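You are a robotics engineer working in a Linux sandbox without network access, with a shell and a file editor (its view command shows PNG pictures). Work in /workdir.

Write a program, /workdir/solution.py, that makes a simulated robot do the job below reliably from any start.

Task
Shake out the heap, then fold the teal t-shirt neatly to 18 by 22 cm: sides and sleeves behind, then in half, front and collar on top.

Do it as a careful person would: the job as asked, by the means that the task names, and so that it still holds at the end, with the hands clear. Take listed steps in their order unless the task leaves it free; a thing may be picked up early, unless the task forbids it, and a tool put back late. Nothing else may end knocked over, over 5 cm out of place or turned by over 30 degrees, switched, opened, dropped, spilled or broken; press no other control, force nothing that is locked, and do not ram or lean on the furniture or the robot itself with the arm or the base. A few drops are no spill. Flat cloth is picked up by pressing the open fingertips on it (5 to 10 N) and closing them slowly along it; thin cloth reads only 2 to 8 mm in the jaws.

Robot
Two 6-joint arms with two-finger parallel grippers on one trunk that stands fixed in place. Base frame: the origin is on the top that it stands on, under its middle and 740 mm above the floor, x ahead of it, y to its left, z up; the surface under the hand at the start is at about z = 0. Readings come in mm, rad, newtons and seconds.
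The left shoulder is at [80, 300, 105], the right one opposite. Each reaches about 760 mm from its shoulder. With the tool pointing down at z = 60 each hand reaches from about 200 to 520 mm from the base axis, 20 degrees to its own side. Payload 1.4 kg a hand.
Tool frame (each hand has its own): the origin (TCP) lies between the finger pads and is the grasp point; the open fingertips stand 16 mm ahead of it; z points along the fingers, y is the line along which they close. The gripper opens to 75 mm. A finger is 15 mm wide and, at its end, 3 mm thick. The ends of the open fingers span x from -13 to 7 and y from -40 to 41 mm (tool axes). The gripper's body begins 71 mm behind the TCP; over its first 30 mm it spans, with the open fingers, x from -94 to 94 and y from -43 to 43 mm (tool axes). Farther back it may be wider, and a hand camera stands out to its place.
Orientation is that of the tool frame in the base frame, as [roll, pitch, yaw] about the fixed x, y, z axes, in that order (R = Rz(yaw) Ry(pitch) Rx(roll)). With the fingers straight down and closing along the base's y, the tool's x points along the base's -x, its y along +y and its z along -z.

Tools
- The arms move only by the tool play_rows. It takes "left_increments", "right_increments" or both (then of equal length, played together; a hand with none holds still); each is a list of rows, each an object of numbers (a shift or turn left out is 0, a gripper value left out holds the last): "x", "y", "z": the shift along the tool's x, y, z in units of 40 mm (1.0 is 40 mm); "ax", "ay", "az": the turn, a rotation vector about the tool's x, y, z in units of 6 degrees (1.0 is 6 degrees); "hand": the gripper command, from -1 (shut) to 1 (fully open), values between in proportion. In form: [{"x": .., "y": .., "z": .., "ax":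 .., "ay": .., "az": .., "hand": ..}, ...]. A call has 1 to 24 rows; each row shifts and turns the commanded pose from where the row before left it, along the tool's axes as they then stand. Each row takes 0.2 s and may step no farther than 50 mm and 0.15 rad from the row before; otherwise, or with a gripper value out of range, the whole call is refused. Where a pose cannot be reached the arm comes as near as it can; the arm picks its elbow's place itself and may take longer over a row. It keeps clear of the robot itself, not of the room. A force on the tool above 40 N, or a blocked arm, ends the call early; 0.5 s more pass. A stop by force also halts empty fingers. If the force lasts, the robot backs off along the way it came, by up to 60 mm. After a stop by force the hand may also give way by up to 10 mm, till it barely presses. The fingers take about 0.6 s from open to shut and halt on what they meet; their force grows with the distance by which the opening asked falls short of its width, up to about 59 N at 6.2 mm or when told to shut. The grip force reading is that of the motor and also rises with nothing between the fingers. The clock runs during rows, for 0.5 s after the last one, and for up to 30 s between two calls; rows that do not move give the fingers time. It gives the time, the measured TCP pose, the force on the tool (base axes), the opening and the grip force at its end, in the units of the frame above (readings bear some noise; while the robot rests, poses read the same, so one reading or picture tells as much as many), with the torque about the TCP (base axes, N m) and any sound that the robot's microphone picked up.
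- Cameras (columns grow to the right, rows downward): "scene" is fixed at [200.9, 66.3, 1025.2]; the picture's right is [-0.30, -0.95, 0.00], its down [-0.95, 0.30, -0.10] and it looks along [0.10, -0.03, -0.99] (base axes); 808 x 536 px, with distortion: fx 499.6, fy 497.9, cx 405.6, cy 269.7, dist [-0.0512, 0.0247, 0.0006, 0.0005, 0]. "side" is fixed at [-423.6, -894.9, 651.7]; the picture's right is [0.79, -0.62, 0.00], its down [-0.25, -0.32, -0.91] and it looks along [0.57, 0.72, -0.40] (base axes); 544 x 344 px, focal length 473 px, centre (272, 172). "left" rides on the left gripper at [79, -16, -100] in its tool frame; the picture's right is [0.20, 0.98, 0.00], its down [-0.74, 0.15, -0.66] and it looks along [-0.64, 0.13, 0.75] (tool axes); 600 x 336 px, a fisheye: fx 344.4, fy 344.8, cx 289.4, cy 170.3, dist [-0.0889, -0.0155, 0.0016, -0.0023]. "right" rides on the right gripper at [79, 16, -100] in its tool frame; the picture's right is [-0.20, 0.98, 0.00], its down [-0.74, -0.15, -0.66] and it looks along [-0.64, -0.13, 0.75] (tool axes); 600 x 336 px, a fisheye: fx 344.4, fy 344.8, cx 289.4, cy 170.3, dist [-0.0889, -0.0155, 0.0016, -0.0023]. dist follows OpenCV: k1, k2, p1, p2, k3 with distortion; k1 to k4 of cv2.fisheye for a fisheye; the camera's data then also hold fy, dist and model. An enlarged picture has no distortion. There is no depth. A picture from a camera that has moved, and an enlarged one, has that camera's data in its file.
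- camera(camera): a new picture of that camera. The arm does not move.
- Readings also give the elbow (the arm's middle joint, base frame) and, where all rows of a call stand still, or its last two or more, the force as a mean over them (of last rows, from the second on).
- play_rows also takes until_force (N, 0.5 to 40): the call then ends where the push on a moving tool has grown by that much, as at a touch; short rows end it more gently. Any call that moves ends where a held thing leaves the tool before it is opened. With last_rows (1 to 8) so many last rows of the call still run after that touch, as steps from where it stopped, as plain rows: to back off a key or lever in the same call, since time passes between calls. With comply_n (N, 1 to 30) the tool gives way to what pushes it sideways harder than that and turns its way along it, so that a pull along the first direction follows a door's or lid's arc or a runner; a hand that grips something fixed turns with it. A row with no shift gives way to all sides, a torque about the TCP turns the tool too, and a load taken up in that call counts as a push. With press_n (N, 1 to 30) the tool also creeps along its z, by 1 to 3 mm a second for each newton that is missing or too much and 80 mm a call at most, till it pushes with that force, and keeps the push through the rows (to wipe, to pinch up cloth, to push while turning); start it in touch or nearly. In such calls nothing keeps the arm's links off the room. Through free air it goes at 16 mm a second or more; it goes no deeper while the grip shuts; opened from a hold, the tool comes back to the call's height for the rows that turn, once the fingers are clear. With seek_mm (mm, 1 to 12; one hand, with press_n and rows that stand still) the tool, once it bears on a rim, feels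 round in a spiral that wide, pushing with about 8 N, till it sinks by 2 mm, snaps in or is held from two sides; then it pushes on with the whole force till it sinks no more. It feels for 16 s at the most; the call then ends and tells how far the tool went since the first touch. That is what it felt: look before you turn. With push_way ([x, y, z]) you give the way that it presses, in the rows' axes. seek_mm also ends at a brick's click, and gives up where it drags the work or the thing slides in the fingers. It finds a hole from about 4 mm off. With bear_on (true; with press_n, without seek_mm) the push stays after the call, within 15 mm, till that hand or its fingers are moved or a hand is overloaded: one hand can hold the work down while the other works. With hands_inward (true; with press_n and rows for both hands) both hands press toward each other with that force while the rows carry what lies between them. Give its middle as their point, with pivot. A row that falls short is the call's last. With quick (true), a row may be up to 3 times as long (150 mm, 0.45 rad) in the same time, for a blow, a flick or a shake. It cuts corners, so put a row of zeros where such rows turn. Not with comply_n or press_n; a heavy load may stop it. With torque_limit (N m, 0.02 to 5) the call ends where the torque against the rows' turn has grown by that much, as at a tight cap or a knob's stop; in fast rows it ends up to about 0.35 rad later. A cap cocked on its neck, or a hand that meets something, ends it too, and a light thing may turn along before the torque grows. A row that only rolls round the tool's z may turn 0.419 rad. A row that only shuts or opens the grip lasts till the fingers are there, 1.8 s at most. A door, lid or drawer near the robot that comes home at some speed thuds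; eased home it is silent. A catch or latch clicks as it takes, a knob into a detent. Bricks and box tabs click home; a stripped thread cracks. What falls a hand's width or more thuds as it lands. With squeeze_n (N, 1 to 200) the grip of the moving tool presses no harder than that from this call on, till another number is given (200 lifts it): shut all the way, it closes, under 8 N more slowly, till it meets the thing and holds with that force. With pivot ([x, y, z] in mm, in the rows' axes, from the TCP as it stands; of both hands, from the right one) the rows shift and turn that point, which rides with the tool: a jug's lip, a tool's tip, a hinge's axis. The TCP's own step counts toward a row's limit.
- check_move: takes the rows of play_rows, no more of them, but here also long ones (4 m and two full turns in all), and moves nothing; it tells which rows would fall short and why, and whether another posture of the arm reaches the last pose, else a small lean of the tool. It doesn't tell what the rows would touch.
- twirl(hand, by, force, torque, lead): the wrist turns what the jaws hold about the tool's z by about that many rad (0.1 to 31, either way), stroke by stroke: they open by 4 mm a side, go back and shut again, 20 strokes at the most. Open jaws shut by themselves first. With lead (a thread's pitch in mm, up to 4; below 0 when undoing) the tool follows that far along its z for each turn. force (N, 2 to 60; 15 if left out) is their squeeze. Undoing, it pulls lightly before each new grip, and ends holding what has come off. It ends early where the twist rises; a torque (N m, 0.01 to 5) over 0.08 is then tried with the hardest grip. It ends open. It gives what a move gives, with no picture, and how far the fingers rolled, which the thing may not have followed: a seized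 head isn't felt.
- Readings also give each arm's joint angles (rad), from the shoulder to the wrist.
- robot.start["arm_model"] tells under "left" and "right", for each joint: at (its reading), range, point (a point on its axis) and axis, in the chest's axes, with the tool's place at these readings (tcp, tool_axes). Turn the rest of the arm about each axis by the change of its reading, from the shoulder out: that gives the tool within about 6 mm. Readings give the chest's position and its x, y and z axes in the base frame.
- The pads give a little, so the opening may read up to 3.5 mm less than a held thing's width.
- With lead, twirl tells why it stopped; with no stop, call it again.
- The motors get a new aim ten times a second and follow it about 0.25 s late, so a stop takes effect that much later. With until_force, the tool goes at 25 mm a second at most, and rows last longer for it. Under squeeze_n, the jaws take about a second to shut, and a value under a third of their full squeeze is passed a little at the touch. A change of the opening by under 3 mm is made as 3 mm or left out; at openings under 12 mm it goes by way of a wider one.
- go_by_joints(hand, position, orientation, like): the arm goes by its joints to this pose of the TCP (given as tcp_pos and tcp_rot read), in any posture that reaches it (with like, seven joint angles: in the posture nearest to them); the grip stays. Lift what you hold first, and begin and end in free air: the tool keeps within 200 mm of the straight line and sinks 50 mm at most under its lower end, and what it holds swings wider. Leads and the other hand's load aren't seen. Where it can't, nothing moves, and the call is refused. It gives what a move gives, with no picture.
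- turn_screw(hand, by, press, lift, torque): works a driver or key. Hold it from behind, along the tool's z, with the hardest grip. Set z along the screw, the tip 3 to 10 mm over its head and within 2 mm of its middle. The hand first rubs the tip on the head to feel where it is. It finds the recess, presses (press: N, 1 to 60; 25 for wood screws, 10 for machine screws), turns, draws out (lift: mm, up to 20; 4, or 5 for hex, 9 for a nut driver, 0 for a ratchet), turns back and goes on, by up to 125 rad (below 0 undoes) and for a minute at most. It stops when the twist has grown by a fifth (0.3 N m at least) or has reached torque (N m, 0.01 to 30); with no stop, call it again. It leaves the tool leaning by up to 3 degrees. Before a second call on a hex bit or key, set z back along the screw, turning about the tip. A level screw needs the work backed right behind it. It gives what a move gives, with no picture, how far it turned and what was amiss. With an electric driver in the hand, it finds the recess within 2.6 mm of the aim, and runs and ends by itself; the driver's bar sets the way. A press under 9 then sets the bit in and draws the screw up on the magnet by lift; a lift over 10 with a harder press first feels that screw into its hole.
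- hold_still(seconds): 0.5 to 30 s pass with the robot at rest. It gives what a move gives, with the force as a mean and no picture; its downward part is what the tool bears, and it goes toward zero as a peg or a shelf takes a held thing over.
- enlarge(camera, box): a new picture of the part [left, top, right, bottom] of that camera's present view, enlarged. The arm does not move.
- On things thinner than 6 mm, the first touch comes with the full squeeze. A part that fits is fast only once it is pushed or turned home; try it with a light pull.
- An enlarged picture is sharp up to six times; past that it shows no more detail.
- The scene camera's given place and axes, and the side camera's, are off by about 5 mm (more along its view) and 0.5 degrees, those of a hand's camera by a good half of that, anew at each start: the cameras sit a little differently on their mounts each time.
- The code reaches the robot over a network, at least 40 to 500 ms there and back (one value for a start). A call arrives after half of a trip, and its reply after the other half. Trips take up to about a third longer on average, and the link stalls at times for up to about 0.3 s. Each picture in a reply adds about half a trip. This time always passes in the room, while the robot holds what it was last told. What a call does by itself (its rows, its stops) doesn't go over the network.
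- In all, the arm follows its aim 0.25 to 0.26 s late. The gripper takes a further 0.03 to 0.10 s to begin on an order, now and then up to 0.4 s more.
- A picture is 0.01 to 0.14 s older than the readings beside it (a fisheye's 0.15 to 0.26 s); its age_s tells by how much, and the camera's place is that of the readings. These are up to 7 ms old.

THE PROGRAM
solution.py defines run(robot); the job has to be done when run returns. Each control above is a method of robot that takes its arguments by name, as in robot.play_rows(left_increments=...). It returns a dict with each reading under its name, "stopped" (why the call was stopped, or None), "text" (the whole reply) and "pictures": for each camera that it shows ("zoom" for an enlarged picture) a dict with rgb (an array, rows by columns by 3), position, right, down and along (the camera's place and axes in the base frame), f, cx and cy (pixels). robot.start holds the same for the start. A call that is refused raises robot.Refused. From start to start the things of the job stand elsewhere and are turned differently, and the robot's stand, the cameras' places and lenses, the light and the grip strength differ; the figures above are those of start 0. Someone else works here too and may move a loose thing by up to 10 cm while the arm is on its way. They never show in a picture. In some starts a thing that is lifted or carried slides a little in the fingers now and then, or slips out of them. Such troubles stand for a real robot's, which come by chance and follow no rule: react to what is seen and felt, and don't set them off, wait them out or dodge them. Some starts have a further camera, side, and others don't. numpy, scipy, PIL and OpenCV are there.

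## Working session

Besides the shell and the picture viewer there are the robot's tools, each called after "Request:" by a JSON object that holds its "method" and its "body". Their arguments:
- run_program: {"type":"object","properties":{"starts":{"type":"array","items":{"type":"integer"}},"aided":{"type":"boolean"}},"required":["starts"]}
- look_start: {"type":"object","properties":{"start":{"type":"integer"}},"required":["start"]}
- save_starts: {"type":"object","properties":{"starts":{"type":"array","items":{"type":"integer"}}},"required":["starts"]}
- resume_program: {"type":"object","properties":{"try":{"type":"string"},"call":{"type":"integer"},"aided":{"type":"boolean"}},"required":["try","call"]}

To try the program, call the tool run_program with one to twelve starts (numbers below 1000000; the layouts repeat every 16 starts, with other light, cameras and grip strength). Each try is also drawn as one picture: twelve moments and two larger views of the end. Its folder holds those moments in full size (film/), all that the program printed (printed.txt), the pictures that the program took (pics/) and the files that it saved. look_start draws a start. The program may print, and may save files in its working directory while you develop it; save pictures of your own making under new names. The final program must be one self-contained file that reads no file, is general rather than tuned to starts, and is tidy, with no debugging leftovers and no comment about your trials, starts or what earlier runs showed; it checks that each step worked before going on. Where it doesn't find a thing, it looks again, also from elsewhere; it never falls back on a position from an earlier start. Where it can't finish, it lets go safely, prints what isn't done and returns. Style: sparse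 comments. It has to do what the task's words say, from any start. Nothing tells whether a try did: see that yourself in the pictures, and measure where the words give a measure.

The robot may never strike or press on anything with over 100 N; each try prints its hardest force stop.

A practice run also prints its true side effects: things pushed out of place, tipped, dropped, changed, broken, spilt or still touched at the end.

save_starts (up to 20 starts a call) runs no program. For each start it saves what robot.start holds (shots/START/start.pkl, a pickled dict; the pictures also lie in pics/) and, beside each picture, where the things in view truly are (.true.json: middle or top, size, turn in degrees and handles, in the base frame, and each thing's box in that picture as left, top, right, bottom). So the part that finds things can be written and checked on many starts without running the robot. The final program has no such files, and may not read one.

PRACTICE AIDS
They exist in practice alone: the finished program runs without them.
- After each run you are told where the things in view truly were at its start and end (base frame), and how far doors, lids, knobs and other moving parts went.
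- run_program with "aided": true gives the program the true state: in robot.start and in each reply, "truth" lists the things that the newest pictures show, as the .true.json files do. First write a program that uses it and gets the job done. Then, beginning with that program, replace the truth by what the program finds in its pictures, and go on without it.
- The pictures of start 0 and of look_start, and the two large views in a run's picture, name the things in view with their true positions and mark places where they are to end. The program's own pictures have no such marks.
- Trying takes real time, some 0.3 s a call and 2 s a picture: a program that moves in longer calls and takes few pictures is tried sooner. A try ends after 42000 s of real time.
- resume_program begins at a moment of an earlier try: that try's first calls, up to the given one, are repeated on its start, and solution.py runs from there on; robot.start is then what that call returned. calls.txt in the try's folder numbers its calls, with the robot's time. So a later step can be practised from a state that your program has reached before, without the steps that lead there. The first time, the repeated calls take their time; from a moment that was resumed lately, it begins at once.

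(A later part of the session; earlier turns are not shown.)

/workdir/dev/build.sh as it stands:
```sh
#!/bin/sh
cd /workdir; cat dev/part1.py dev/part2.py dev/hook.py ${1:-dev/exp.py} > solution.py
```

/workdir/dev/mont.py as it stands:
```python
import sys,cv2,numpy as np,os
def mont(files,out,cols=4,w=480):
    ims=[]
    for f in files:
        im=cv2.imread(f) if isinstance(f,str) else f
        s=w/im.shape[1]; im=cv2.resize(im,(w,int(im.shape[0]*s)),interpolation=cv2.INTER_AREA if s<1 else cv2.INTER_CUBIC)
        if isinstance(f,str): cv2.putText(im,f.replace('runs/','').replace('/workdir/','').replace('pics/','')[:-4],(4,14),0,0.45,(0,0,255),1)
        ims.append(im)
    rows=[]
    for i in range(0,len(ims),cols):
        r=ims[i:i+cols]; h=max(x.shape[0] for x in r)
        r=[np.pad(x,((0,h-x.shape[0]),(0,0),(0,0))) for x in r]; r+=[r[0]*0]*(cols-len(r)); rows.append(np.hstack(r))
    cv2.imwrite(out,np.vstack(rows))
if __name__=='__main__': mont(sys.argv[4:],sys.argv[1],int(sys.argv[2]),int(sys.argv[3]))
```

```bash
cd /workdir; cat dev/part2.py; echo ------; cat dev/hook.py; echo ------; cat dev/exp.py
```

```text
# ---------------------------------------------------------------- the job

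class Job:
    def __init__(self, robot):
        self.robot = robot
        self.overhead = Overhead(robot.start["pictures"]["scene"])
        self.edge = self.overhead.table_edge
        # An edge that the hands overhang at rest has no wall behind it.
        self.arms = Arms(robot, self.edge if self.edge > 480 else 620)
        self.shunned, self.wrong_side_up, self.by_hem = None, False, False
        self.latest, self.regrips = "left", 0

    def look(self):
        return View(self.overhead, self.robot.camera(camera="scene")["pictures"]["scene"], self.arms)

    def survey(self):
        """A view with the hands out of the way, and elsewhere if the shirt is not seen then."""
        arms = self.arms
        if any(np.linalg.norm(arms.aim[side].tip - arms.parked(side).tip) > 20 for side in SIDES):
            arms.move(*self.retreat(SIDES))
        view = self.look()
        if len(view.points) < 12000:
            arms.move(arms.pair(380, 200, 300))
            view = max(view, self.look(), key=lambda seen: len(seen.points))
        if len(view.points) < 4000:
            raise Setback("the shirt is not to be seen")
        return view

    def opening(self, sides, gap=60):
        return {side: self.arms.aim[side]._replace(gap=gap) for side in sides}

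    def retreat(self, sides):
        """Steps that take open hands up from the cloth and park them."""
        arms = self.arms
        rise = {side: arms.like(side, at(arms.aim[side].tip, max(arms.aim[side].tip[2], 110))) for side in sides}
        return dict(rise, pace=50), {side: arms.parked(side, 75) for side in sides}

    def let_go(self, *sides):
        self.arms.move(self.opening(sides), *self.retreat(sides))

    def axes_for(self, targets, play=0.5):
        """Pinch axes per hand for targets of place and closing heading; None where out of reach."""
        found = {}
        for side, (place, closing) in targets.items():
            def neighbour(balls):
                if len(targets) == 1:
                    return self.arms.balls(OTHER[side])
                apart = at(targets[OTHER[side]][0] - place, 0)
                return balls + np.outer(1 - 2 * (balls - at(place, 0)) @ apart / (apart @ apart), apart)
            found[side] = pinch_axes(side, place, closing, self.arms.wall, neighbour, play)
            if found[side] is None or place[0] > self.edge - 12:
                return None
        return found

    def pinch(self, targets, gap=40, seen=None, play=0.5):
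        axes = self.axes_for(targets, play)
        if axes is None:
            raise Setback("the place to pinch is out of reach")
        self.grasp({side: Pose(at(targets[side][0], 0), axes[side], gap) for side in targets}, seen)

    def grasp(self, poses, seen=None, over=100):
        """Presses open fingertips on the cloth and shuts them; seen is checked again on arrival."""
        arms = self.arms

        def down_to(z, **pace):
            return dict({side: arms.like(side, tip + z * UP, axes, gap) for side, (tip, axes, gap) in poses.items()}, **pace)

        steps = [down_to(over)]
        if seen is not None:
            arms.move(steps.pop())
            if self.look().differs(seen):
                raise Setback("the shirt has been moved")
        arms.move(*steps, down_to(22, pace=50), down_to(-7, rows=2))
        short = {side: 8 + arms.lag(side)[2] for side in poses if arms.lag(side)[2] > -6}
        if short:
            arms.move({side: arms.aim[side]._replace(tip=arms.aim[side].tip - UP * short[side]) for side in short})
        arms.move(self.opening(poses, 0), holding=poses)

    def shake(self, top):
        low = {side: pose._replace(tip=pose.tip - 110 * UP) for side, pose in top.items()}
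        return [dict(low, rows=1), dict(top, rows=1)] * 2 + [{"rows": 1}]

    # ---- shaking out

    def shake_out(self):
        """Goes from hold to hold until the shirt lies flat, face down, its collar toward the robot."""
        for _ in range(24):
            holding = [side for side in SIDES if self.arms.holds(side)]
            try:
                if not holding:
                    self.take_hold()
                elif len(holding) == 1:
                    self.take_tail(holding[0])
                elif not self.by_hem:
                    self.spread()
                elif self.lay_by_hem():
                    return
            except Setback as trouble:
                print("setback:", trouble)
                self.by_hem = False
                self.free_empty_hands()
        raise Setback("the shirt could not be spread out")

    def free_empty_hands(self):
        empty = [side for side in SIDES if not self.arms.holds(side)]
        if empty:
            self.let_go(*empty)

    def take_hold(self):
        view = self.survey()
        corners, fit = view.square_end()
        if fit > 0.87 and not self.wrong_side_up:
            across = unit(corners["left"] - corners["right"])
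            outward = {side: unit([-across[1], across[0]] + SIGN[side] * across) for side in SIDES}
            targets = {side: (view.extreme(corners[side], 45, way) - 22 * way, angle(way) + np.pi / 2)
                       for side, way in outward.items()}
            if self.axes_for(targets):
                self.pinch(targets, seen=view)
                self.by_hem = True
                return
        for lobe in view.lobes(self.shunned):
            sides = ("right", "left")
            if self.wrong_side_up:
                # A corner taken by the opposite hand turns the shirt about.
                sides = ["right" if lobe[0][1] > view.points[:, 1].mean() else "left"]
            for side in sides:
                if self.axes_for({side: lobe}):
                    self.pinch({side: lobe}, 50, view)
                    self.wrong_side_up = False
                    return
        self.wrong_side_up = False
        raise Setback("no corner of the shirt is within reach")

    def take_tail(self, side):
        """Hangs the shirt from one hand, draws it out on the table and pinches its far end."""
        arms, other, sign = self.arms, OTHER[side], SIGN[side]
        x, y, z = arms.aim[side].tip

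        def to(*tip, **pace):
            return {side: arms.free(side, tip), **pace}

        top = to(260, -200 * sign, 540)
        arms.move(to(max(x, 200), 0.8 * y, max(z, 170)), to(260, -40 * sign, 380), top, *self.shake(top),
                  {"rows": 1}, holding=[side])
        arms.move(to(260, -200 * sign, 480, pace=60), to(270, 60 * sign, 270, pace=60),
                  to(280, 310 * sign, 95, pace=60), holding=[side])
        self.regrips, self.shunned = 0, None
        view = self.look()
        tail = view.tail(arms.tip(side)) if len(view.points) else None
        if tail is None or not self.axes_for({other: tail}):
            arms.move(to(280, 100 * sign, 50))
            self.shunned = arms.tip(side)
            return self.let_go(side)
        self.pinch({other: tail}, 45)
        self.latest = other
        if np.linalg.norm(arms.tip(side) - arms.tip(other)) < 350:
            self.let_go(side)

    def lift(self, x, half, z):
        arms = self.arms
        rise = {side: arms.free(side, [max(tip[0], 230), tip[1], max(tip[2], 130)])
                for side, (tip, _, _) in arms.aim.items()}
        return rise, arms.pair(max(x, 300), half - 15, 280), arms.pair(x, half, z)

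    def half_span(self):
        return np.linalg.norm(self.arms.tip("left") - self.arms.tip("right")) / 2

    def spread(self):
        """Shakes the shirt between both hands, lays it down and takes a better hold."""
        arms = self.arms
        half = min(self.half_span() + 8, 215)
        arms.move(*self.lift(245, half, 470), holding=SIDES)
        while arms.lag("left")[1] - arms.lag("right")[1] < 15 and half < 245:
            half += 16
            arms.move(arms.pair(245, half, 470), holding=SIDES)
        half = self.half_span() - V["relax"]
        end = min(arms.wall - 65, self.edge + 40, 470)
        top = arms.pair(245, half, 470)
        arms.move(top, *self.shake(top), arms.pair(245, half, 400, rows=2), arms.pair(285, half, 320, rows=2),
                  arms.pair(end, half, 60, pace=50), holding=SIDES)
        view = self.look()
        self.regrips += 1
        if view.square_end()[1] > 0.87:
            self.set_down(SIDES)
        elif self.regrips < 3 and len(view.points) > 45000:
            self.regrip(view)
        else:
            self.set_down([OTHER[self.latest]])

    def regrip(self, view):
        """The hand nearer to the corner that hangs between the hands takes that corner instead."""
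        arms = self.arms
        hands = arms.tip(self.latest), arms.tip(OTHER[self.latest])
        place, _ = next(view.hanging_corners(*hands))
        side = "left" if place[1] > 0 else "right"
        for last in (False, True):
            arms.move(self.opening([side]), {side: arms.free(side, [400, 300 * SIGN[side], 170])})
            corners = self.look().hanging_corners(*hands)
            try:
                self.pinch({side: min(corners, key=lambda corner: np.linalg.norm(corner[0] - place))}, 42)
                self.latest = side
                return
            except Setback:
                if last:
                    raise

    def set_down(self, sides):
        """Lets go where the cloth cannot slide off the table."""
        arms = self.arms
        if max(arms.aim[side].tip[0] for side in SIDES) > self.edge - 45:
            arms.move({side: arms.free(side, [self.edge - 50, arms.aim[side].tip[1], 60]) for side in SIDES})
        self.let_go(*sides)

    def lay_by_hem(self):
        """Shakes the shirt by its hem and lays it down collar first, backing toward the robot."""
        arms = self.arms
        half = self.half_span() + V["hem_taut"]
        far, near = V["far"], V["near"]
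        top = arms.pair(330, half, 490)
        arms.move(*self.lift(330, half, 490), *self.shake(top), holding=SIDES)

        def end(x, z, gap=None, **pace):
            return dict({side: arms.like(side, [x, half * SIGN[side], z], mirrored_axes(side, -50, 4, 0), gap)
                         for side in SIDES}, **pace)

        arms.move(arms.pair(far - 30, half, 470, rows=4), arms.pair(far, half, 450, rows=2), arms.pair(far, half, 410, rows=2),
                  arms.pair(far - 40, half, 370, pace=35), arms.pair(300, half, 200, pace=45), end(near + 55, 40, pace=45),
                  end(near, 10, pace=30), end(near, -2), holding=SIDES)
        self.look()
        arms.move(self.opening(SIDES, 38), end(near + 10, 60, pace=40), arms.pair(230, 220, 120), *self.retreat(SIDES)[1:])
        return True

    # ---- folding

    def fold_side(self, side, frame):
        """The far hand turns the sleeve over while the other turns the side's edge near the hem."""
        arms, view, helper, sign = self.arms, self.survey(), OTHER[side], SIGN[side]
        W = V[side]
        s = {side: frame.length - W["u"], helper: W["s"]}
        v = {hand: frame.reach(view, side, s[hand] - 8, s[hand] + 8)[1] - W["inset"][hand == helper] for hand in SIDES}
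        turn = spin(UP * angle(frame.along))

        def pose(hand, v, z, share, gap=None):
            if hand == helper:
                axes = turn @ mirrored_axes(hand, -90, 7 + W["tilt"] * share, -90)
            else:
                axes = turn @ spin([sign * np.radians(W["twist"]) * share, 0, 0]) @ mirrored_axes(hand, -52, 22, 0)
            return arms.like(hand, at(frame.world(s[hand], v * sign), z), axes, gap)

        self.grasp({hand: pose(hand, v[hand], 0, 0, W["gap"][hand == helper]) for hand in SIDES}, view, 50)
        line = W["line"]

        def swung(hand, share):
            radius, turned = v[hand] - line, np.radians(W["until"][hand == helper]) * share
            return line + radius * np.cos(turned), W["high"] * radius * np.sin(turned)

        arms.move(*[{hand: pose(hand, *swung(hand, share), share) for hand in SIDES} for share in np.linspace(0, 1, 9)[1:]],
                  holding=SIDES)
        self.look()
        arms.move(self.opening(SIDES, 24),
                  dict({hand: pose(hand, *W["wipe"][hand == helper], 1) for hand in SIDES}, pace=15),
                  {side: arms.like(side, arms.aim[side].tip * [1, 0, 0] + [10, 20 * sign, 100]),
                   helper: arms.free(helper, [190, -110 * sign, 110])},
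                  {hand: arms.parked(hand, 75) for hand in SIDES})

    def fold_in_half(self):
        """Both hands take the shoulders by their edges and roll over with them."""
        arms, view = self.arms, self.survey()
        frame = Frame(view)
        print("strip", frame.origin, frame.along, frame.width, frame.uneven, frame.length)
        s = frame.length - V["half_u"]
        v = {side: frame.reach(view, side, s - 5, s + 5)[1] - V["half_inset"] for side in SIDES}
        turn = spin(UP * angle(frame.along))
        postures = np.array([[-30, 32, -35], [-55, 70, 25], [-78, 42, 90]])

        def poses(share, s, z, gap=None):
            angles = [np.interp(share, [0, 0.5, 1], column) for column in postures.T]
            return {side: arms.like(side, at(frame.world(s, v[side] * SIGN[side]), z), turn @ mirrored_axes(side, *angles), gap)
                    for side in SIDES}

        self.grasp(poses(0, s, 0, 44), view)
        end = V["half_u"] + V["half_end"]
        steps = [poses(share, s + (end - s) * (1 - np.cos(np.pi * share)) / 2, 40 * share + V["half_z"] * np.sin(np.pi * share))
                 for share in np.linspace(0, 1, 21)[1:]]
        arms.move(*steps, holding=SIDES)
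        self.look()
        arms.move(self.opening(SIDES, 36), dict({side: arms.like(side, tip - 45 * axes[:, 2]) for side, (tip, axes, _) in arms.aim.items()}, pace=20))
        view = self.survey()
        print("folded", cv2.minAreaRect(np.float32(view.points)), len(view.points), view.print_area)
------


# ================================================================ development only
import os, pickle, time, sys, traceback, builtins
START = int(os.getcwd().split('_start')[-1].split('_')[0]); RUN = os.path.basename(os.getcwd()).split('_')[0]
LOG = open('log.txt', 'w'); T0 = time.time(); COUNT = [0, 0]; LIMIT = [200]
np.set_printoptions(precision=2, suppress=True, linewidth=200)
def print(*a): builtins.print(*a, file=LOG, flush=True)
class Timeout(Exception): pass
class Spy:
    def __init__(s, robot): s.r = robot; s.start = robot.start; s.Refused = robot.Refused; s.last = robot.start
    def __getattr__(s, name):
        def call(**kw):
            s.last = getattr(s.r, name)(**kw); COUNT[1] += 1; return s.last
        return call
_move = Arms.move
def move(self, *steps, **kw):
    if self.state['clock'] > LIMIT[0]: raise Timeout()
    try: _move(self, *steps, **kw)
    finally:
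        r = self.state
        odd = [l for l in r['text'].split('\n') if not l.startswith(('left_', 'right_', 'chest', 'clock', 'stops so')) and 'joints allow' not in l]
        if odd: print('   !', odd)
        print(f"#{COUNT[1]} [{r['clock']:.1f}|{time.time()-T0:.0f}] {sys._getframe(1).f_code.co_name}", ' | '.join(
            f"{k[0]} {np.round(self.tip(k)).astype(int)} e{np.round(-self.lag(k)).astype(int)} F{np.round(r[k+'_force']).astype(int)} o{r[k+'_opening']} f{r[k+'_finger_force']:.0f}" for k in SIDES if any(k in s for s in steps)))
Arms.move = move
_look = Job.look
def px(p): return tuple(int(v) for v in (np.asarray(p)[:2] - CORNER)[::-1])
def save(view): cv2.imwrite(view.name + '.jpg', view.im[::-1, ::-1, ::-1][60:, 160:880])
def look(self):
    view = _look(self); r = self.robot.last; p = r['pictures']['scene']; call = COUNT[1]
    f = sys._getframe(1); tag = f.f_code.co_name
    if tag == 'grasp': return view
    if tag == 'survey': tag = f.f_back.f_code.co_name
    truth = ([t for t in r.get('truth') or [] if 'shirt' in t['name']] or [None])[0]
    rec = {'scene': p, 'truth': truth, 'read': {k: v for k, v in self.arms.state.items() if k != 'pictures'}}
    view.im = view.top.copy()
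    if len(view.points) and ZOOM:
        uv = View.sample(self.overhead.lookup.transpose(2, 0, 1)[0], view.outline), View.sample(self.overhead.lookup.transpose(2, 0, 1)[1], view.outline)
        box = [max(uv[0].min() - 8, 0), max(uv[1].min() - 8, 0), min(uv[0].max() + 8, 807), min(uv[1].max() + 8, 535)]
        if tag.startswith(('fold', 'lay')):
            rec['zoom'] = self.robot.enlarge(camera='scene', box=[int(v) for v in box])['pictures']['zoom']
    COUNT[0] += 1; view.name = f'v{COUNT[0]:02d}_{tag}'
    pickle.dump(rec, open(view.name + '.pkl', 'wb'))
    if 'zoom' in rec: cv2.imwrite('z' + view.name[1:] + '.jpg', rec['zoom']['rgb'][..., ::-1])
    print(f'#{call}   ', view.name, 'area', len(view.points), 'print', view.print_area, *(('open', truth['lies_open'], 'top', truth['top_z'], np.array(truth['own_corners'] + [truth['neck']]).astype(int).tolist()) if truth else ()))
    if truth:
        for q in truth['own_corners'] + [truth['neck']]: cv2.circle(view.im, px(q), 4, (255, 0, 0), 1)
    self.shown = view; save(view)
    return view
Job.look = look
_grasp = Job.grasp
def grasp(self, poses, *a):
    for k, (tip, axes, gap) in poses.items():
        d = axes[:2, 1]; xy = tip[:2]
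        cv2.line(self.shown.im, px(xy + gap / 2 * d), px(xy - gap / 2 * d), (255, 255, 0), 2)
        print('    pinch', k, xy, 'closing %.0f' % np.degrees(angle(d)), 'fingers', axes[:, 2])
    save(self.shown)
    return _grasp(self, poses, *a)
Job.grasp = grasp
_path = Arms.path
def path(self, steps):
    out = _path(self, steps); least = (999,)
    for i in range(len(next(iter(out.values())))):
        now = {k: out[k][i] if k in out else self.aim[k] for k in SIDES}
        a, b = (posture(k, *now[k][:2])[1] for k in SIDES)
        d = np.linalg.norm(a[:, None] - b, axis=2) - RADII[:, None] - RADII
        least = min(least, (round(d.min()), 'row', i, 'balls', *map(int, np.unravel_index(d.argmin(), d.shape))))
        for k in out:
            m = room(k, *now[k][:2], self.wall)
            if m < 0.0: print('    ? room', k, i, now[k].tip, round(m, 2))
    if least[0] < 15: print('    ? arms apart', least)
    return out
Arms.path = path
ZOOM = True
def run(robot):
    print('began', time.strftime('%H:%M:%S'), os.getcwd(), V)
    try: experiment(Job(Spy(robot)))
    except Exception: print(traceback.format_exc())
------
V = dict(relax=10, hem_taut=6, far=522, near=84, half_u=48, half_inset=14, half_end=0, half_z=150,
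         left=dict(u=92, s=85, inset=(24, 22), gap=(34, 26), tilt=28, twist=0, line=93, high=0.92, until=(125, 135), wipe=((-15, 32), (12, 16))),
         right=dict(u=92, s=90, inset=(24, 22), gap=(34, 26), tilt=58, twist=0, line=93, high=0.92, until=(145, 135), wipe=((-25, 25), (25, 22))))
def experiment(job):
    LIMIT[0] = job.arms.state['clock'] + 100
    frame = Frame(job.survey())
    print('frame', frame.origin, frame.along, frame.width, frame.uneven, frame.length)
    for side in SIDES: job.fold_side(side, frame)
    job.fold_in_half()
```

```bash
cd /workdir; sed -i -E "s/twist=[0-9]+/twist=15/g" dev/exp.py; sh dev/build.sh; python3 -c "import ast;ast.parse(open('solution.py').read())"; tail -5 runs/013_start4/calls.txt; sed -n 36,42p runs/013_start4/calls.txt | cut -c1-150
```

```text
40 72.2 s camera
41 72.4 s enlarge
42 75.0 s play_rows
43 75.1 s camera
44 76.0 s play_rows
36 68.1 s camera
37 68.3 s enlarge
38 72.0 s play_rows
39 72.1 s camera
40 72.2 s camera
41 72.4 s enlarge
42 75.0 s play_rows
```

Request:
{"method": "resume_program", "body": {"try": "013_start4", "call": 39, "aided": true}}

```text
start 4: the program ran to its end; ended at 119 s after 34 calls; force stops 0; side effects: none; picture: runs/014_start4/film.png
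truly, at the start (base frame, mm): teal t-shirt middle [280.0, -130.0, 32.0], its own corners (two of the hem, then the upper outer ends) [[256.0, -158.0, 2.0], [264.0, -99.0, 1.0], [247.0, -41.0, 1.0], [327.0, -174.0, 1.0]], the middle of its top edge [294.0, -106.0, 61.0], 19% lying open; black diamond middle [260.0, -567.0, 17.0], turned -106.0 degrees; beige diamond middle [185.0, -567.0, 8.0], turned -68.0 degrees; gold diamond middle [260.0, -652.0, 13.0], turned -64.0 degrees; beige diamond middle [110.0, -567.0, 8.0], turned -94.0 degrees; black diamond middle [185.0, -652.0, 17.0], turned -111.0 degrees
truly, at the end (base frame, mm): teal t-shirt middle [162.0, 4.0, 18.0], its own corners (two of the hem, then the upper outer ends) [[64.0, 65.0, 13.0], [70.0, -114.0, 12.0], [176.0, -94.0, 28.0], [197.0, 125.0, 22.0]], the middle of its top edge [82.0, 20.0, 6.0], 30% lying open; black diamond middle [260.0, -567.0, 17.0], turned -106.0 degrees; beige diamond middle [185.0, -567.0, 8.0], turned -68.0 degrees; beige diamond middle [110.0, -567.0, 8.0], turned -94.0 degrees; gold diamond middle [260.0, -652.0, 13.0], turned -64.0 degrees; black diamond middle [185.0, -652.0, 17.0], turned -111.0 degrees; beige diamond middle [110.0, -652.0, 8.0], turned -70.0 degrees
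```

```bash
cd /workdir/runs/014_start4; cat log.txt; ls; python3 ../../dev/mont.py /tmp/m.png 3 560 z*.jpg
```

```text
began 21:58:37 /workdir/runs/014_start4 {'relax': 10, 'hem_taut': 6, 'far': 522, 'near': 84, 'half_u': 48, 'half_inset': 14, 'half_end': 0, 'half_z': 150, 'left': {'u': 92, 's': 85, 'inset': (24, 22), 'gap': (34, 26), 'tilt': 28, 'twist': 15, 'line': 93, 'high': 0.92, 'until': (125, 135), 'wipe': ((-15, 32), (12, 16))}, 'right': {'u': 92, 's': 90, 'inset': (24, 22), 'gap': (34, 26), 'tilt': 58, 'twist': 15, 'line': 93, 'high': 0.92, 'until': (145, 135), 'wipe': ((-25, 25), (25, 22))}}
#1    v01_experiment area 132709 print 8312 open 0.9 top 29.0 [[72, 166, 9], [51, -140, 6], [393, -146, 1], [366, 154, 1], [479, -16, 2]]
frame [63.91  9.63] [ 1.   -0.06] 309.3540601356469 10.354060135646876 421.61699632216556
#2    v02_fold_side area 132707 print 8314 open 0.9 top 29.0 [[72, 166, 9], [51, -140, 6], [393, -146, 1], [366, 154, 1], [479, -16, 2]]
    pinch left [403.21 148.68] closing 34 fingers [ 0.21 -0.31 -0.93]
    pinch right [157.3  136.52] closing 86 fingers [ 0.01  0.12 -0.99]
#4 [75.3|404] grasp l [403 157  55] e[0 8 5] F[1 2 0] o34.2 f0 | r [153 136  56] e[-4 -1  6] F[-1 -6 -2] o25.6 f0
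#6 [76.7|418] grasp l [412 151   9] e[ 9  2 16] F[0 1 5] o34.3 f0 | r [153 140   8] e[-5  3 15] F[2 2 7] o25.6 f0
#7 [78.3|448] grasp l [411 148   9] e[ 8  0 16] F[-1  0  4] o3.0 f55 | r [154 141   8] e[-4  5 15] F[1 0 2] o2.0 f55
#8 [80.5|486] fold_side l [397  44  58] e[1 2 7] F[-3  3 -1] o3.0 f55 | r [148  69  28] e[-5  0  2] F[-1 -3  0] o2.0 f55
#9    v03_fold_side area 59931 print 434 open 0.74 top 71.0 [[60, 73, 15], [51, -140, 5], [393, -146, 1], [382, 88, 29], [481, -19, 2]]
#11 [85.7|525] fold_side l [295 414 165] e[5 4 0] F[-3 -2 -2] o74.8 f0 | r [ 287 -407  163] e[-3  3 -2] F[-1  2 -2] o75.0 f0
#12    v04_fold_side area 109953 print 7657 open 0.75 top 39.0 [[61, 70, 13], [51, -140, 5], [393, -146, 1], [404, 103, 15], [481, -19, 2]]
    pinch left [ 145.25 -127.29] closing 86 fingers [-0.01 -0.12 -0.99]
    pinch right [ 382.51 -171.44] closing 138 fingers [ 0.25  0.28 -0.93]
#14 [88.7|535] grasp l [ 153 -124   59] e[8 3 9] F[-1  5 -1] o26.0 f0 | r [ 377 -175   50] e[-5 -3  0] F[-1  0  0] o34.1 f0
#16 [90.1|548] grasp l [ 153 -129   11] e[ 8 -2 18] F[ 1 -1  5] o26.0 f0 | r [ 386 -170    5] e[ 4  1 12] F[-1 -1  5] o34.2 f1
#17 [95.7|707] grasp l [ 153 -129   11] e[ 8 -2 18] F[0 0 4] o1.4 f47 | r [ 385 -168    5] e[ 2  4 12] F[-1  0  6] o6.6 f8
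#18 [98.1|813] fold_side l [158 -65  36] e[ 9 -3 11] F[0 0 2] o1.3 f46 | r [384 -48  37] e[-6  1  2] F[-4 -3 -2] o3.9 f55
#19    v05_fold_side area 47264 print 264 open 0.57 top 55.0 [[58, 63, 13], [68, -107, 12], [402, -46, 15], [401, 101, 15], [478, -21, 2]]
#21 [103.1|885] fold_side l [291 413 164] e[ 1  3 -1] F[-3 -1 -3] o74.9 f0 | r [ 290 -413  162] e[ 0 -3 -3] F[ 0 -1 -1] o74.8 f0
#22    v06_fold_in_half area 81600 print 4867 open 0.57 top 45.0 [[58, 63, 12], [69, -112, 12], [401, -46, 9], [401, 101, 15], [478, -21, 2]]
strip [60.88  5.77] [ 1.   -0.07] 216.4853701216277 18.504388963511687 422.66574754131847
    pinch left [439.68  52.78] closing 87 fingers [ 0.44 -0.3  -0.85]
    pinch right [430.56 -79.35] closing 85 fingers [ 0.48  0.23 -0.85]
#24 [105.3|891] grasp l [441  57 107] e[1 4 7] F[-4  3 -2] o43.9 f0 | r [427 -81  99] e[-4 -1 -1] F[-3 -3 -2] o43.8 f0
#26 [106.8|914] grasp l [449  53  16] e[ 9  0 23] F[-1  0  8] o43.8 f0 | r [431 -77  10] e[ 1  2 17] F[-3 -2 11] o43.8 f0
#27 [108.1|966] grasp l [451  50  12] e[11 -3 19] F[0 0 4] o2.9 f55 | r [436 -74   6] e[ 5  6 13] F[0 0 4] o3.4 f55
#28 [112.7|1132] fold_in_half l [119  75  51] e[ 5  0 11] F[-1  0  2] o2.7 f55 | r [103 -53  50] e[-2  4 10] F[-1 -1  2] o3.2 f55
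#29    v07_fold_in_half area 38475 print 22 open 0.3 top 64.0 [[64, 65, 12], [70, -113, 12], [177, -94, 28], [199, 123, 21], [79, 22, 20]]
#31 [114.8|1179] fold_in_half l [114 106  74] e[5 1 1] F[ 2 -1 -2] o35.8 f0 | r [ 93 -86  73] e[-3  0 -1] F[ 1  2 -2] o36.3 f0
#32 [118.3|1191] survey l [292 411 167] e[2 1 2] F[-3 -1 -3] o74.8 f0 | r [ 288 -409  165] e[-2  1  0] F[-2  1 -2] o75.0 f0
#33    v08_fold_in_half area 43054 print 37 open 0.3 top 65.0 [[64, 65, 13], [70, -114, 12], [176, -94, 28], [197, 125, 22], [82, 20, 6]]
folded ((162.1460723876953, -0.97247314453125), (259.60687255859375, 200.7020263671875), 88.15238952636719) 43054 37
calls.txt
film
film.png
log.txt
pics
printed.txt
solution.py
v01_experiment.jpg
v01_experiment.pkl
v02_fold_side.jpg
v02_fold_side.pkl
v03_fold_side.jpg
v03_fold_side.pkl
v04_fold_side.jpg
v04_fold_side.pkl
v05_fold_side.jpg
v05_fold_side.pkl
v06_fold_in_half.jpg
v06_fold_in_half.pkl
v07_fold_in_half.jpg
v07_fold_in_half.pkl
v08_fold_in_half.jpg
v08_fold_in_half.pkl
z02_fold_side.jpg
z03_fold_side.jpg
z04_fold_side.jpg
z05_fold_side.jpg
z06_fold_in_half.jpg
z07_fold_in_half.jpg
z08_fold_in_half.jpg
```

View /tmp/m.png

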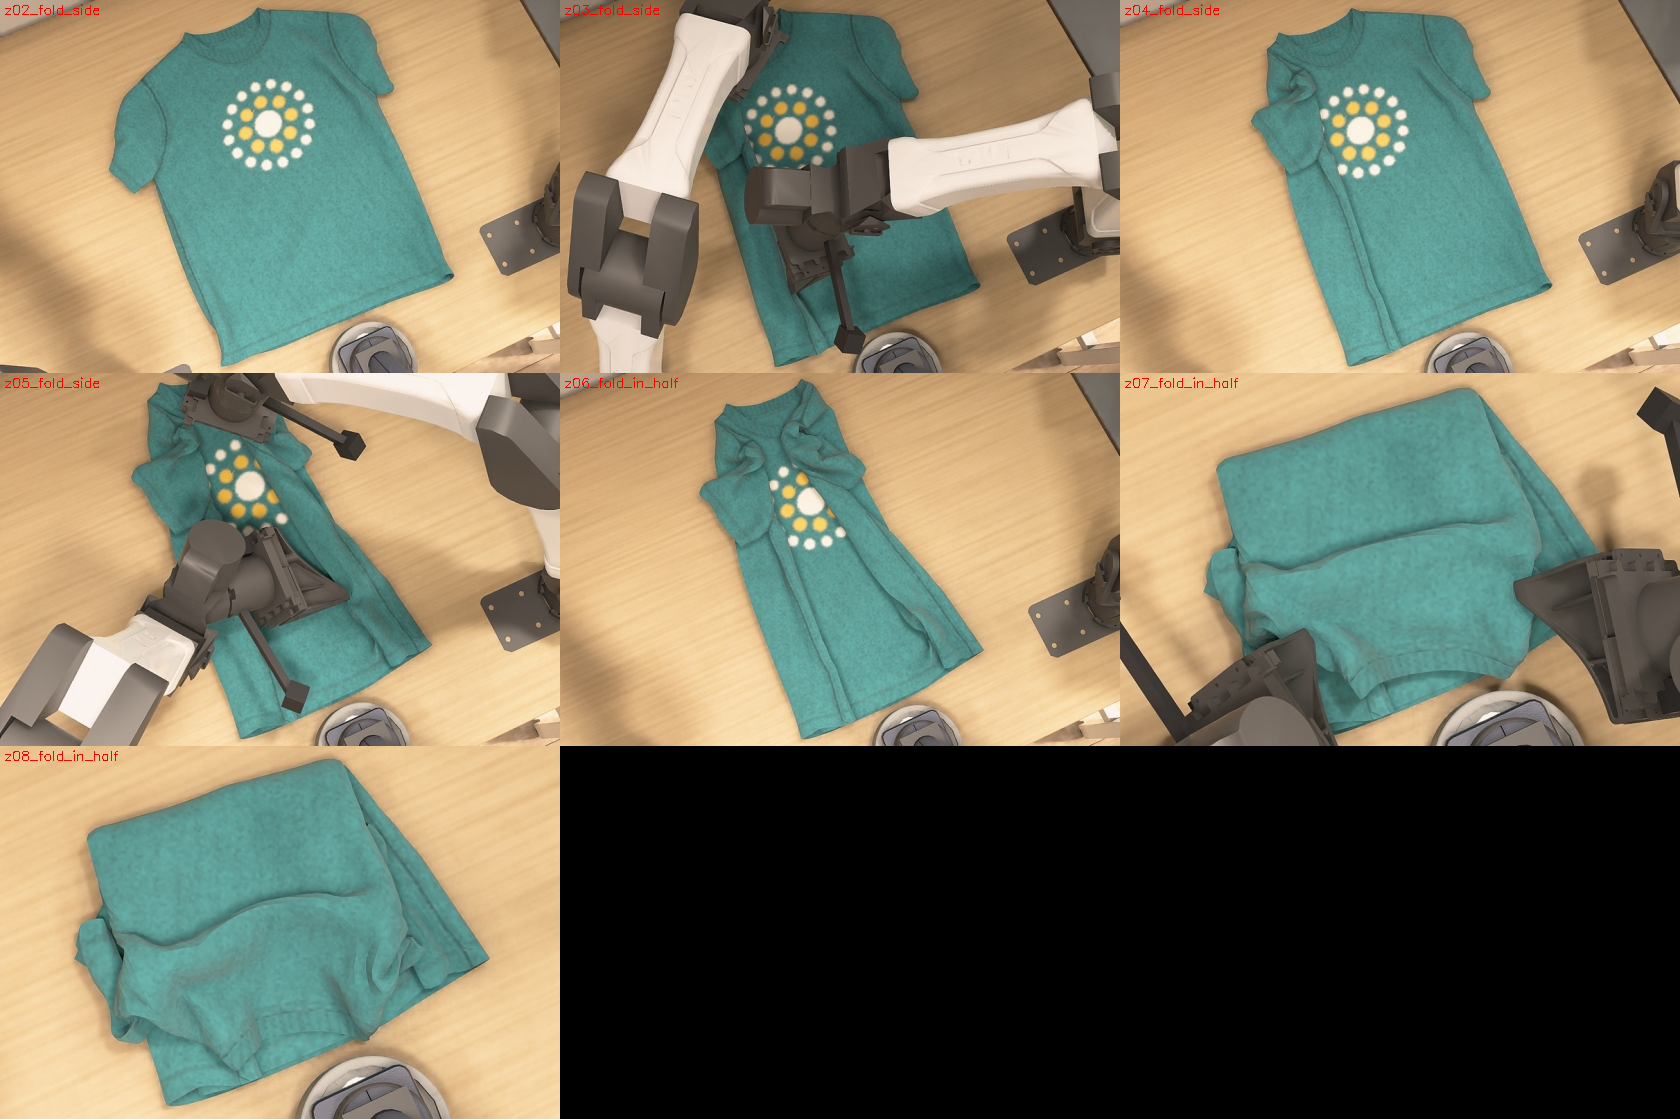

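```bash
cd /workdir/runs/014_start4; python3 ../../dev/top.py /tmp/m.png 2 v02*.pkl v04*.pkl v06*.pkl v08*.pkl; cat ../../dev/top.py
```

```text
"""metric top views with a grid from saved zooms: top.py out.png cols pkl..."""
import sys,pickle,os
exec(open('/workdir/dev/part1.py').read())
def top(f,k=1.15,x0=30,x1=570,y=240):
    d=pickle.load(open(f,'rb')); run=os.path.dirname(f); no=int(run.split('_start')[-1])
    pic=d.get('zoom',d['scene']); ov=Overhead(d['scene'])
    first=sorted(g for g in os.listdir(run) if g.endswith('.pkl'))[0]
    X,Y=np.meshgrid(np.arange(x1,x0,-1/k),np.arange(y,-y,-1/k),indexing='ij')
    got={}
    class O(Overhead):
        def set_up(s,p,shift,scale): got['c']=shift,scale; Overhead.set_up(s,p,shift,scale)
    O(pickle.load(open(os.path.join(run,first),'rb'))['scene']); shift,scale=got['c']
    z=(X+1j*Y)*scale+shift; P=np.dstack([z.real,z.imag,np.full(X.shape,8.)])
    im=cv2.remap(d['scene']['rgb'],project(d['scene'],P),None,cv2.INTER_CUBIC)
    if 'zoom' in d: cv2.remap(pic['rgb'],project(pic,P),None,cv2.INTER_CUBIC,dst=im,borderMode=cv2.BORDER_TRANSPARENT)
    im=np.ascontiguousarray(im[...,::-1])
    for x in range(50,x1,50):
        for yy in range(-200,201,50): cv2.drawMarker(im,(int((y-yy)*k),int((x1-x)*k)),(0,0,255) if yy==0 or x%100==0 and yy%100==0 else (0,0,0),cv2.MARKER_CROSS,5)
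        if x%100==0: cv2.putText(im,str(x),(2,int((x1-x)*k)+4),0,.4,(0,0,160))
    cv2.putText(im,os.path.basename(run)+'/'+os.path.basename(f)[:-4],(2,12),0,.45,(0,0,255)); return im
ims=[top(f) for f in sys.argv[3:]]; c=int(sys.argv[2]); ims+=[ims[0]*0]*(-len(ims)%c)
cv2.imwrite(sys.argv[1],np.vstack([np.hstack(ims[i:i+c]) for i in range(0,len(ims),c)]))Traceback (most recent call last):
  File "/workdir/runs/014_start4/../../dev/top.py", line 21, in <module>
    ims=[top(f) for f in sys.argv[3:]]; c=int(sys.argv[2]); ims+=[ims[0]*0]*(-len(ims)%c)
         ~~~^^^
  File "/workdir/runs/014_start4/../../dev/top.py", line 5, in top
    d=pickle.load(open(f,'rb')); run=os.path.dirname(f); no=int(run.split('_start')[-1])
                                                            ~~~^^^^^^^^^^^^^^^^^^^^^^^^^
ValueError: invalid literal for int() with base 10: ''
```

View /tmp/m.png

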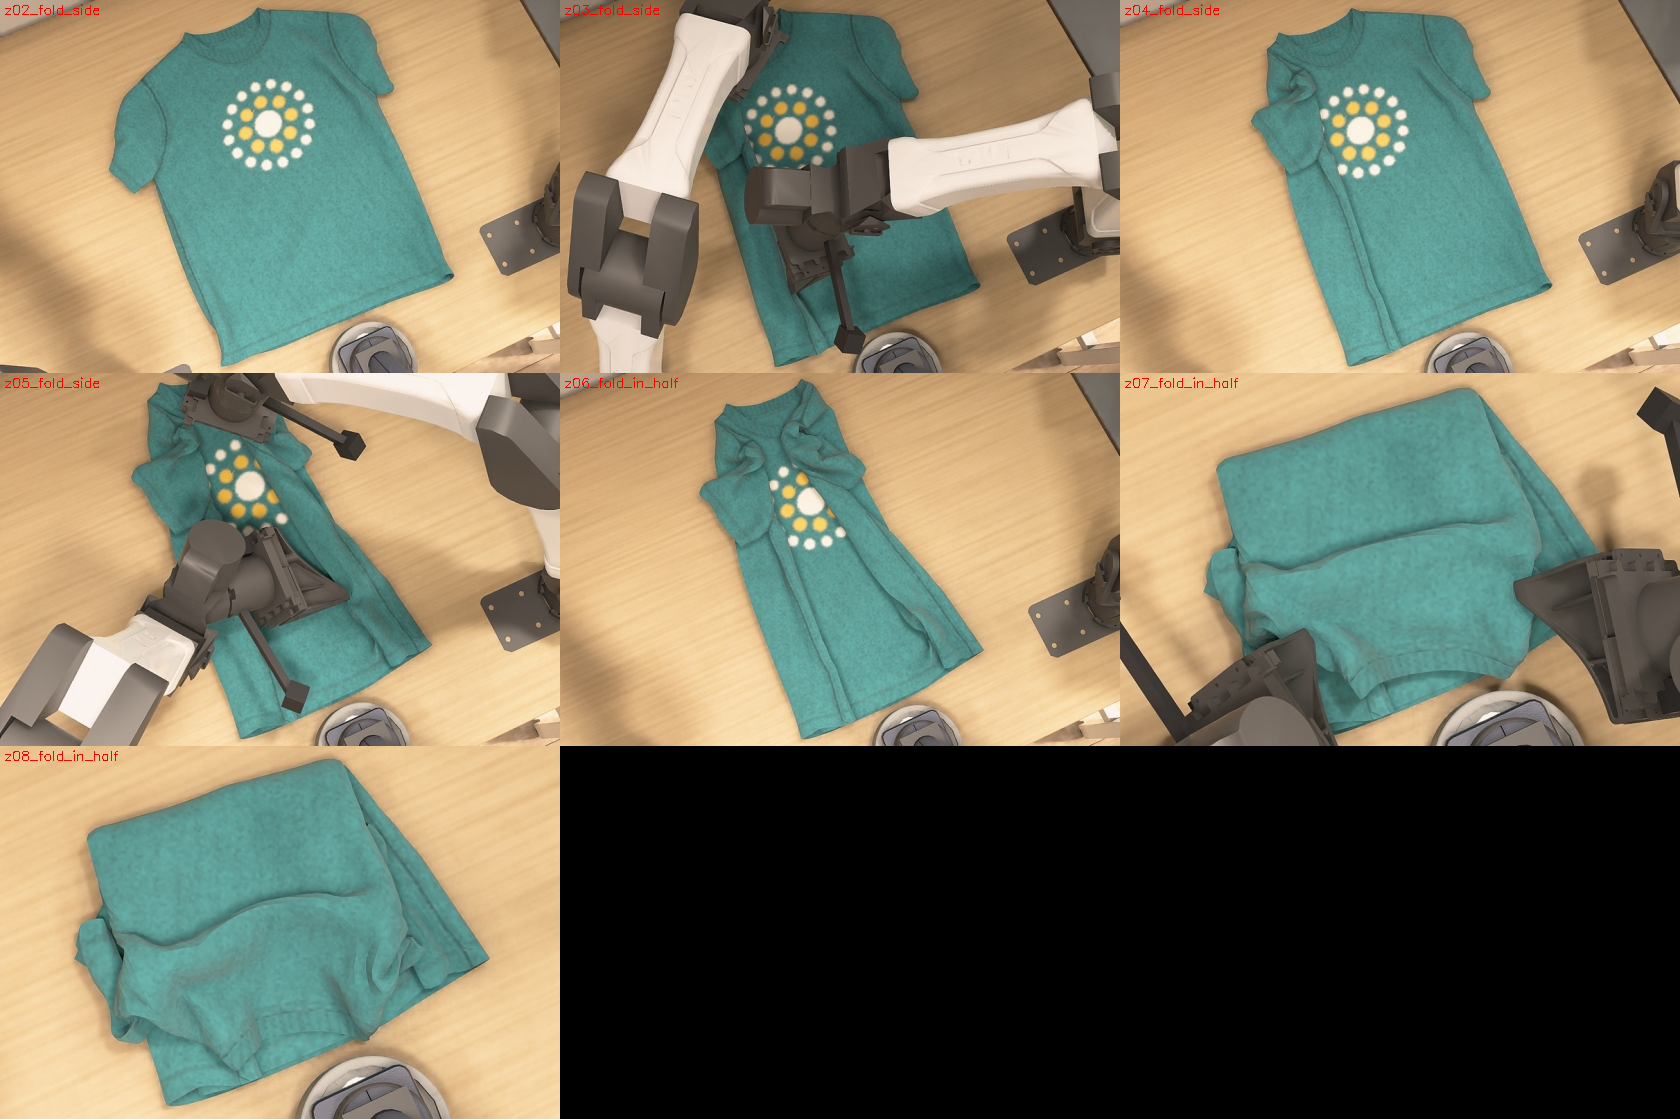

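View /workdir/runs/014_start4/film.png

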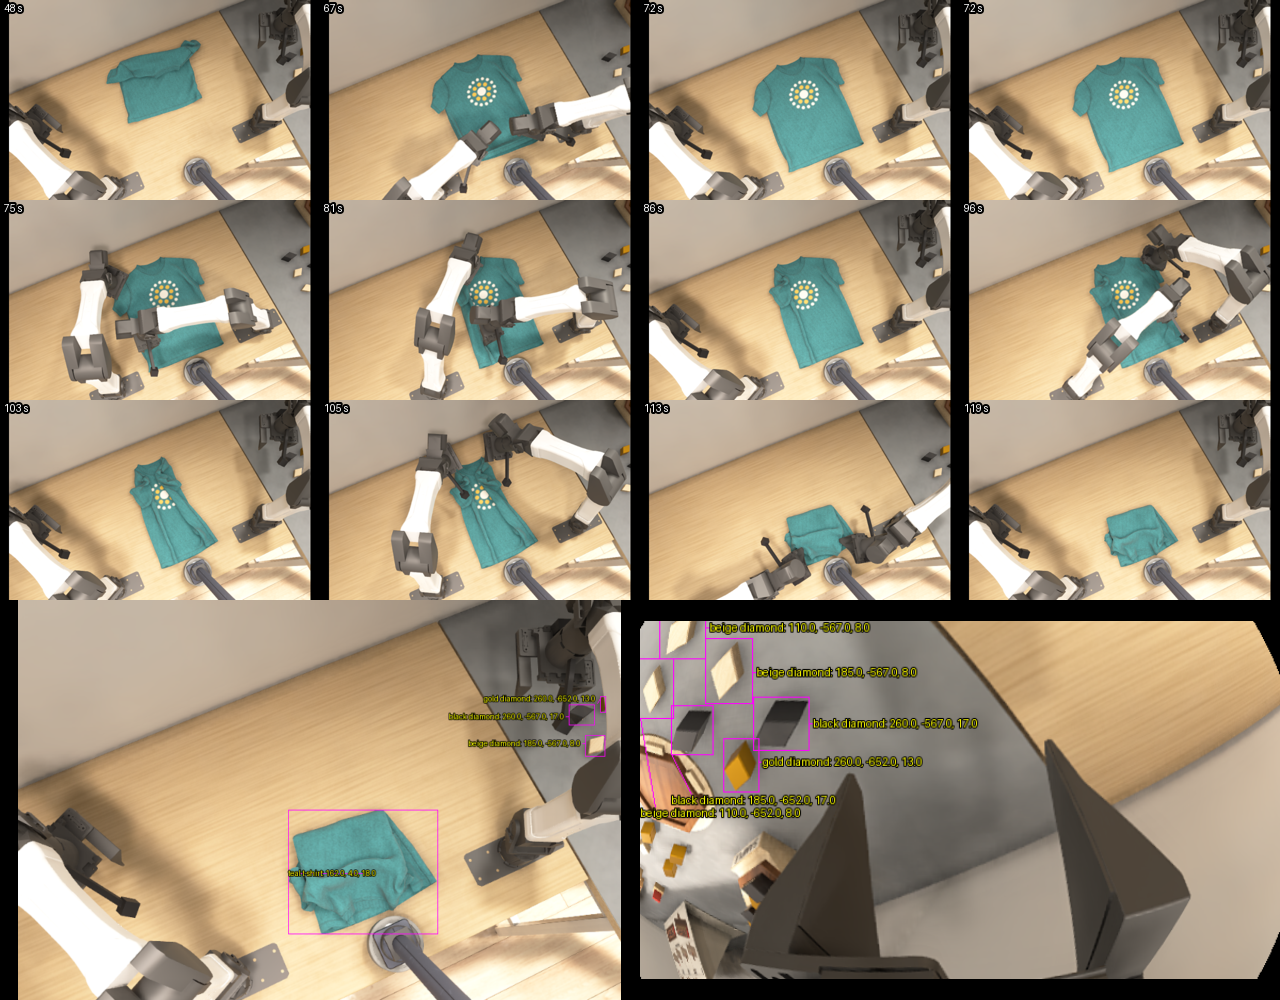

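```bash
cd /workdir; R=runs/014_start4; python3 dev/top.py /tmp/m.png 2 $R/v02*.pkl $R/v04*.pkl $R/v06*.pkl $R/v08*.pkl
```

```text
(no output)
```

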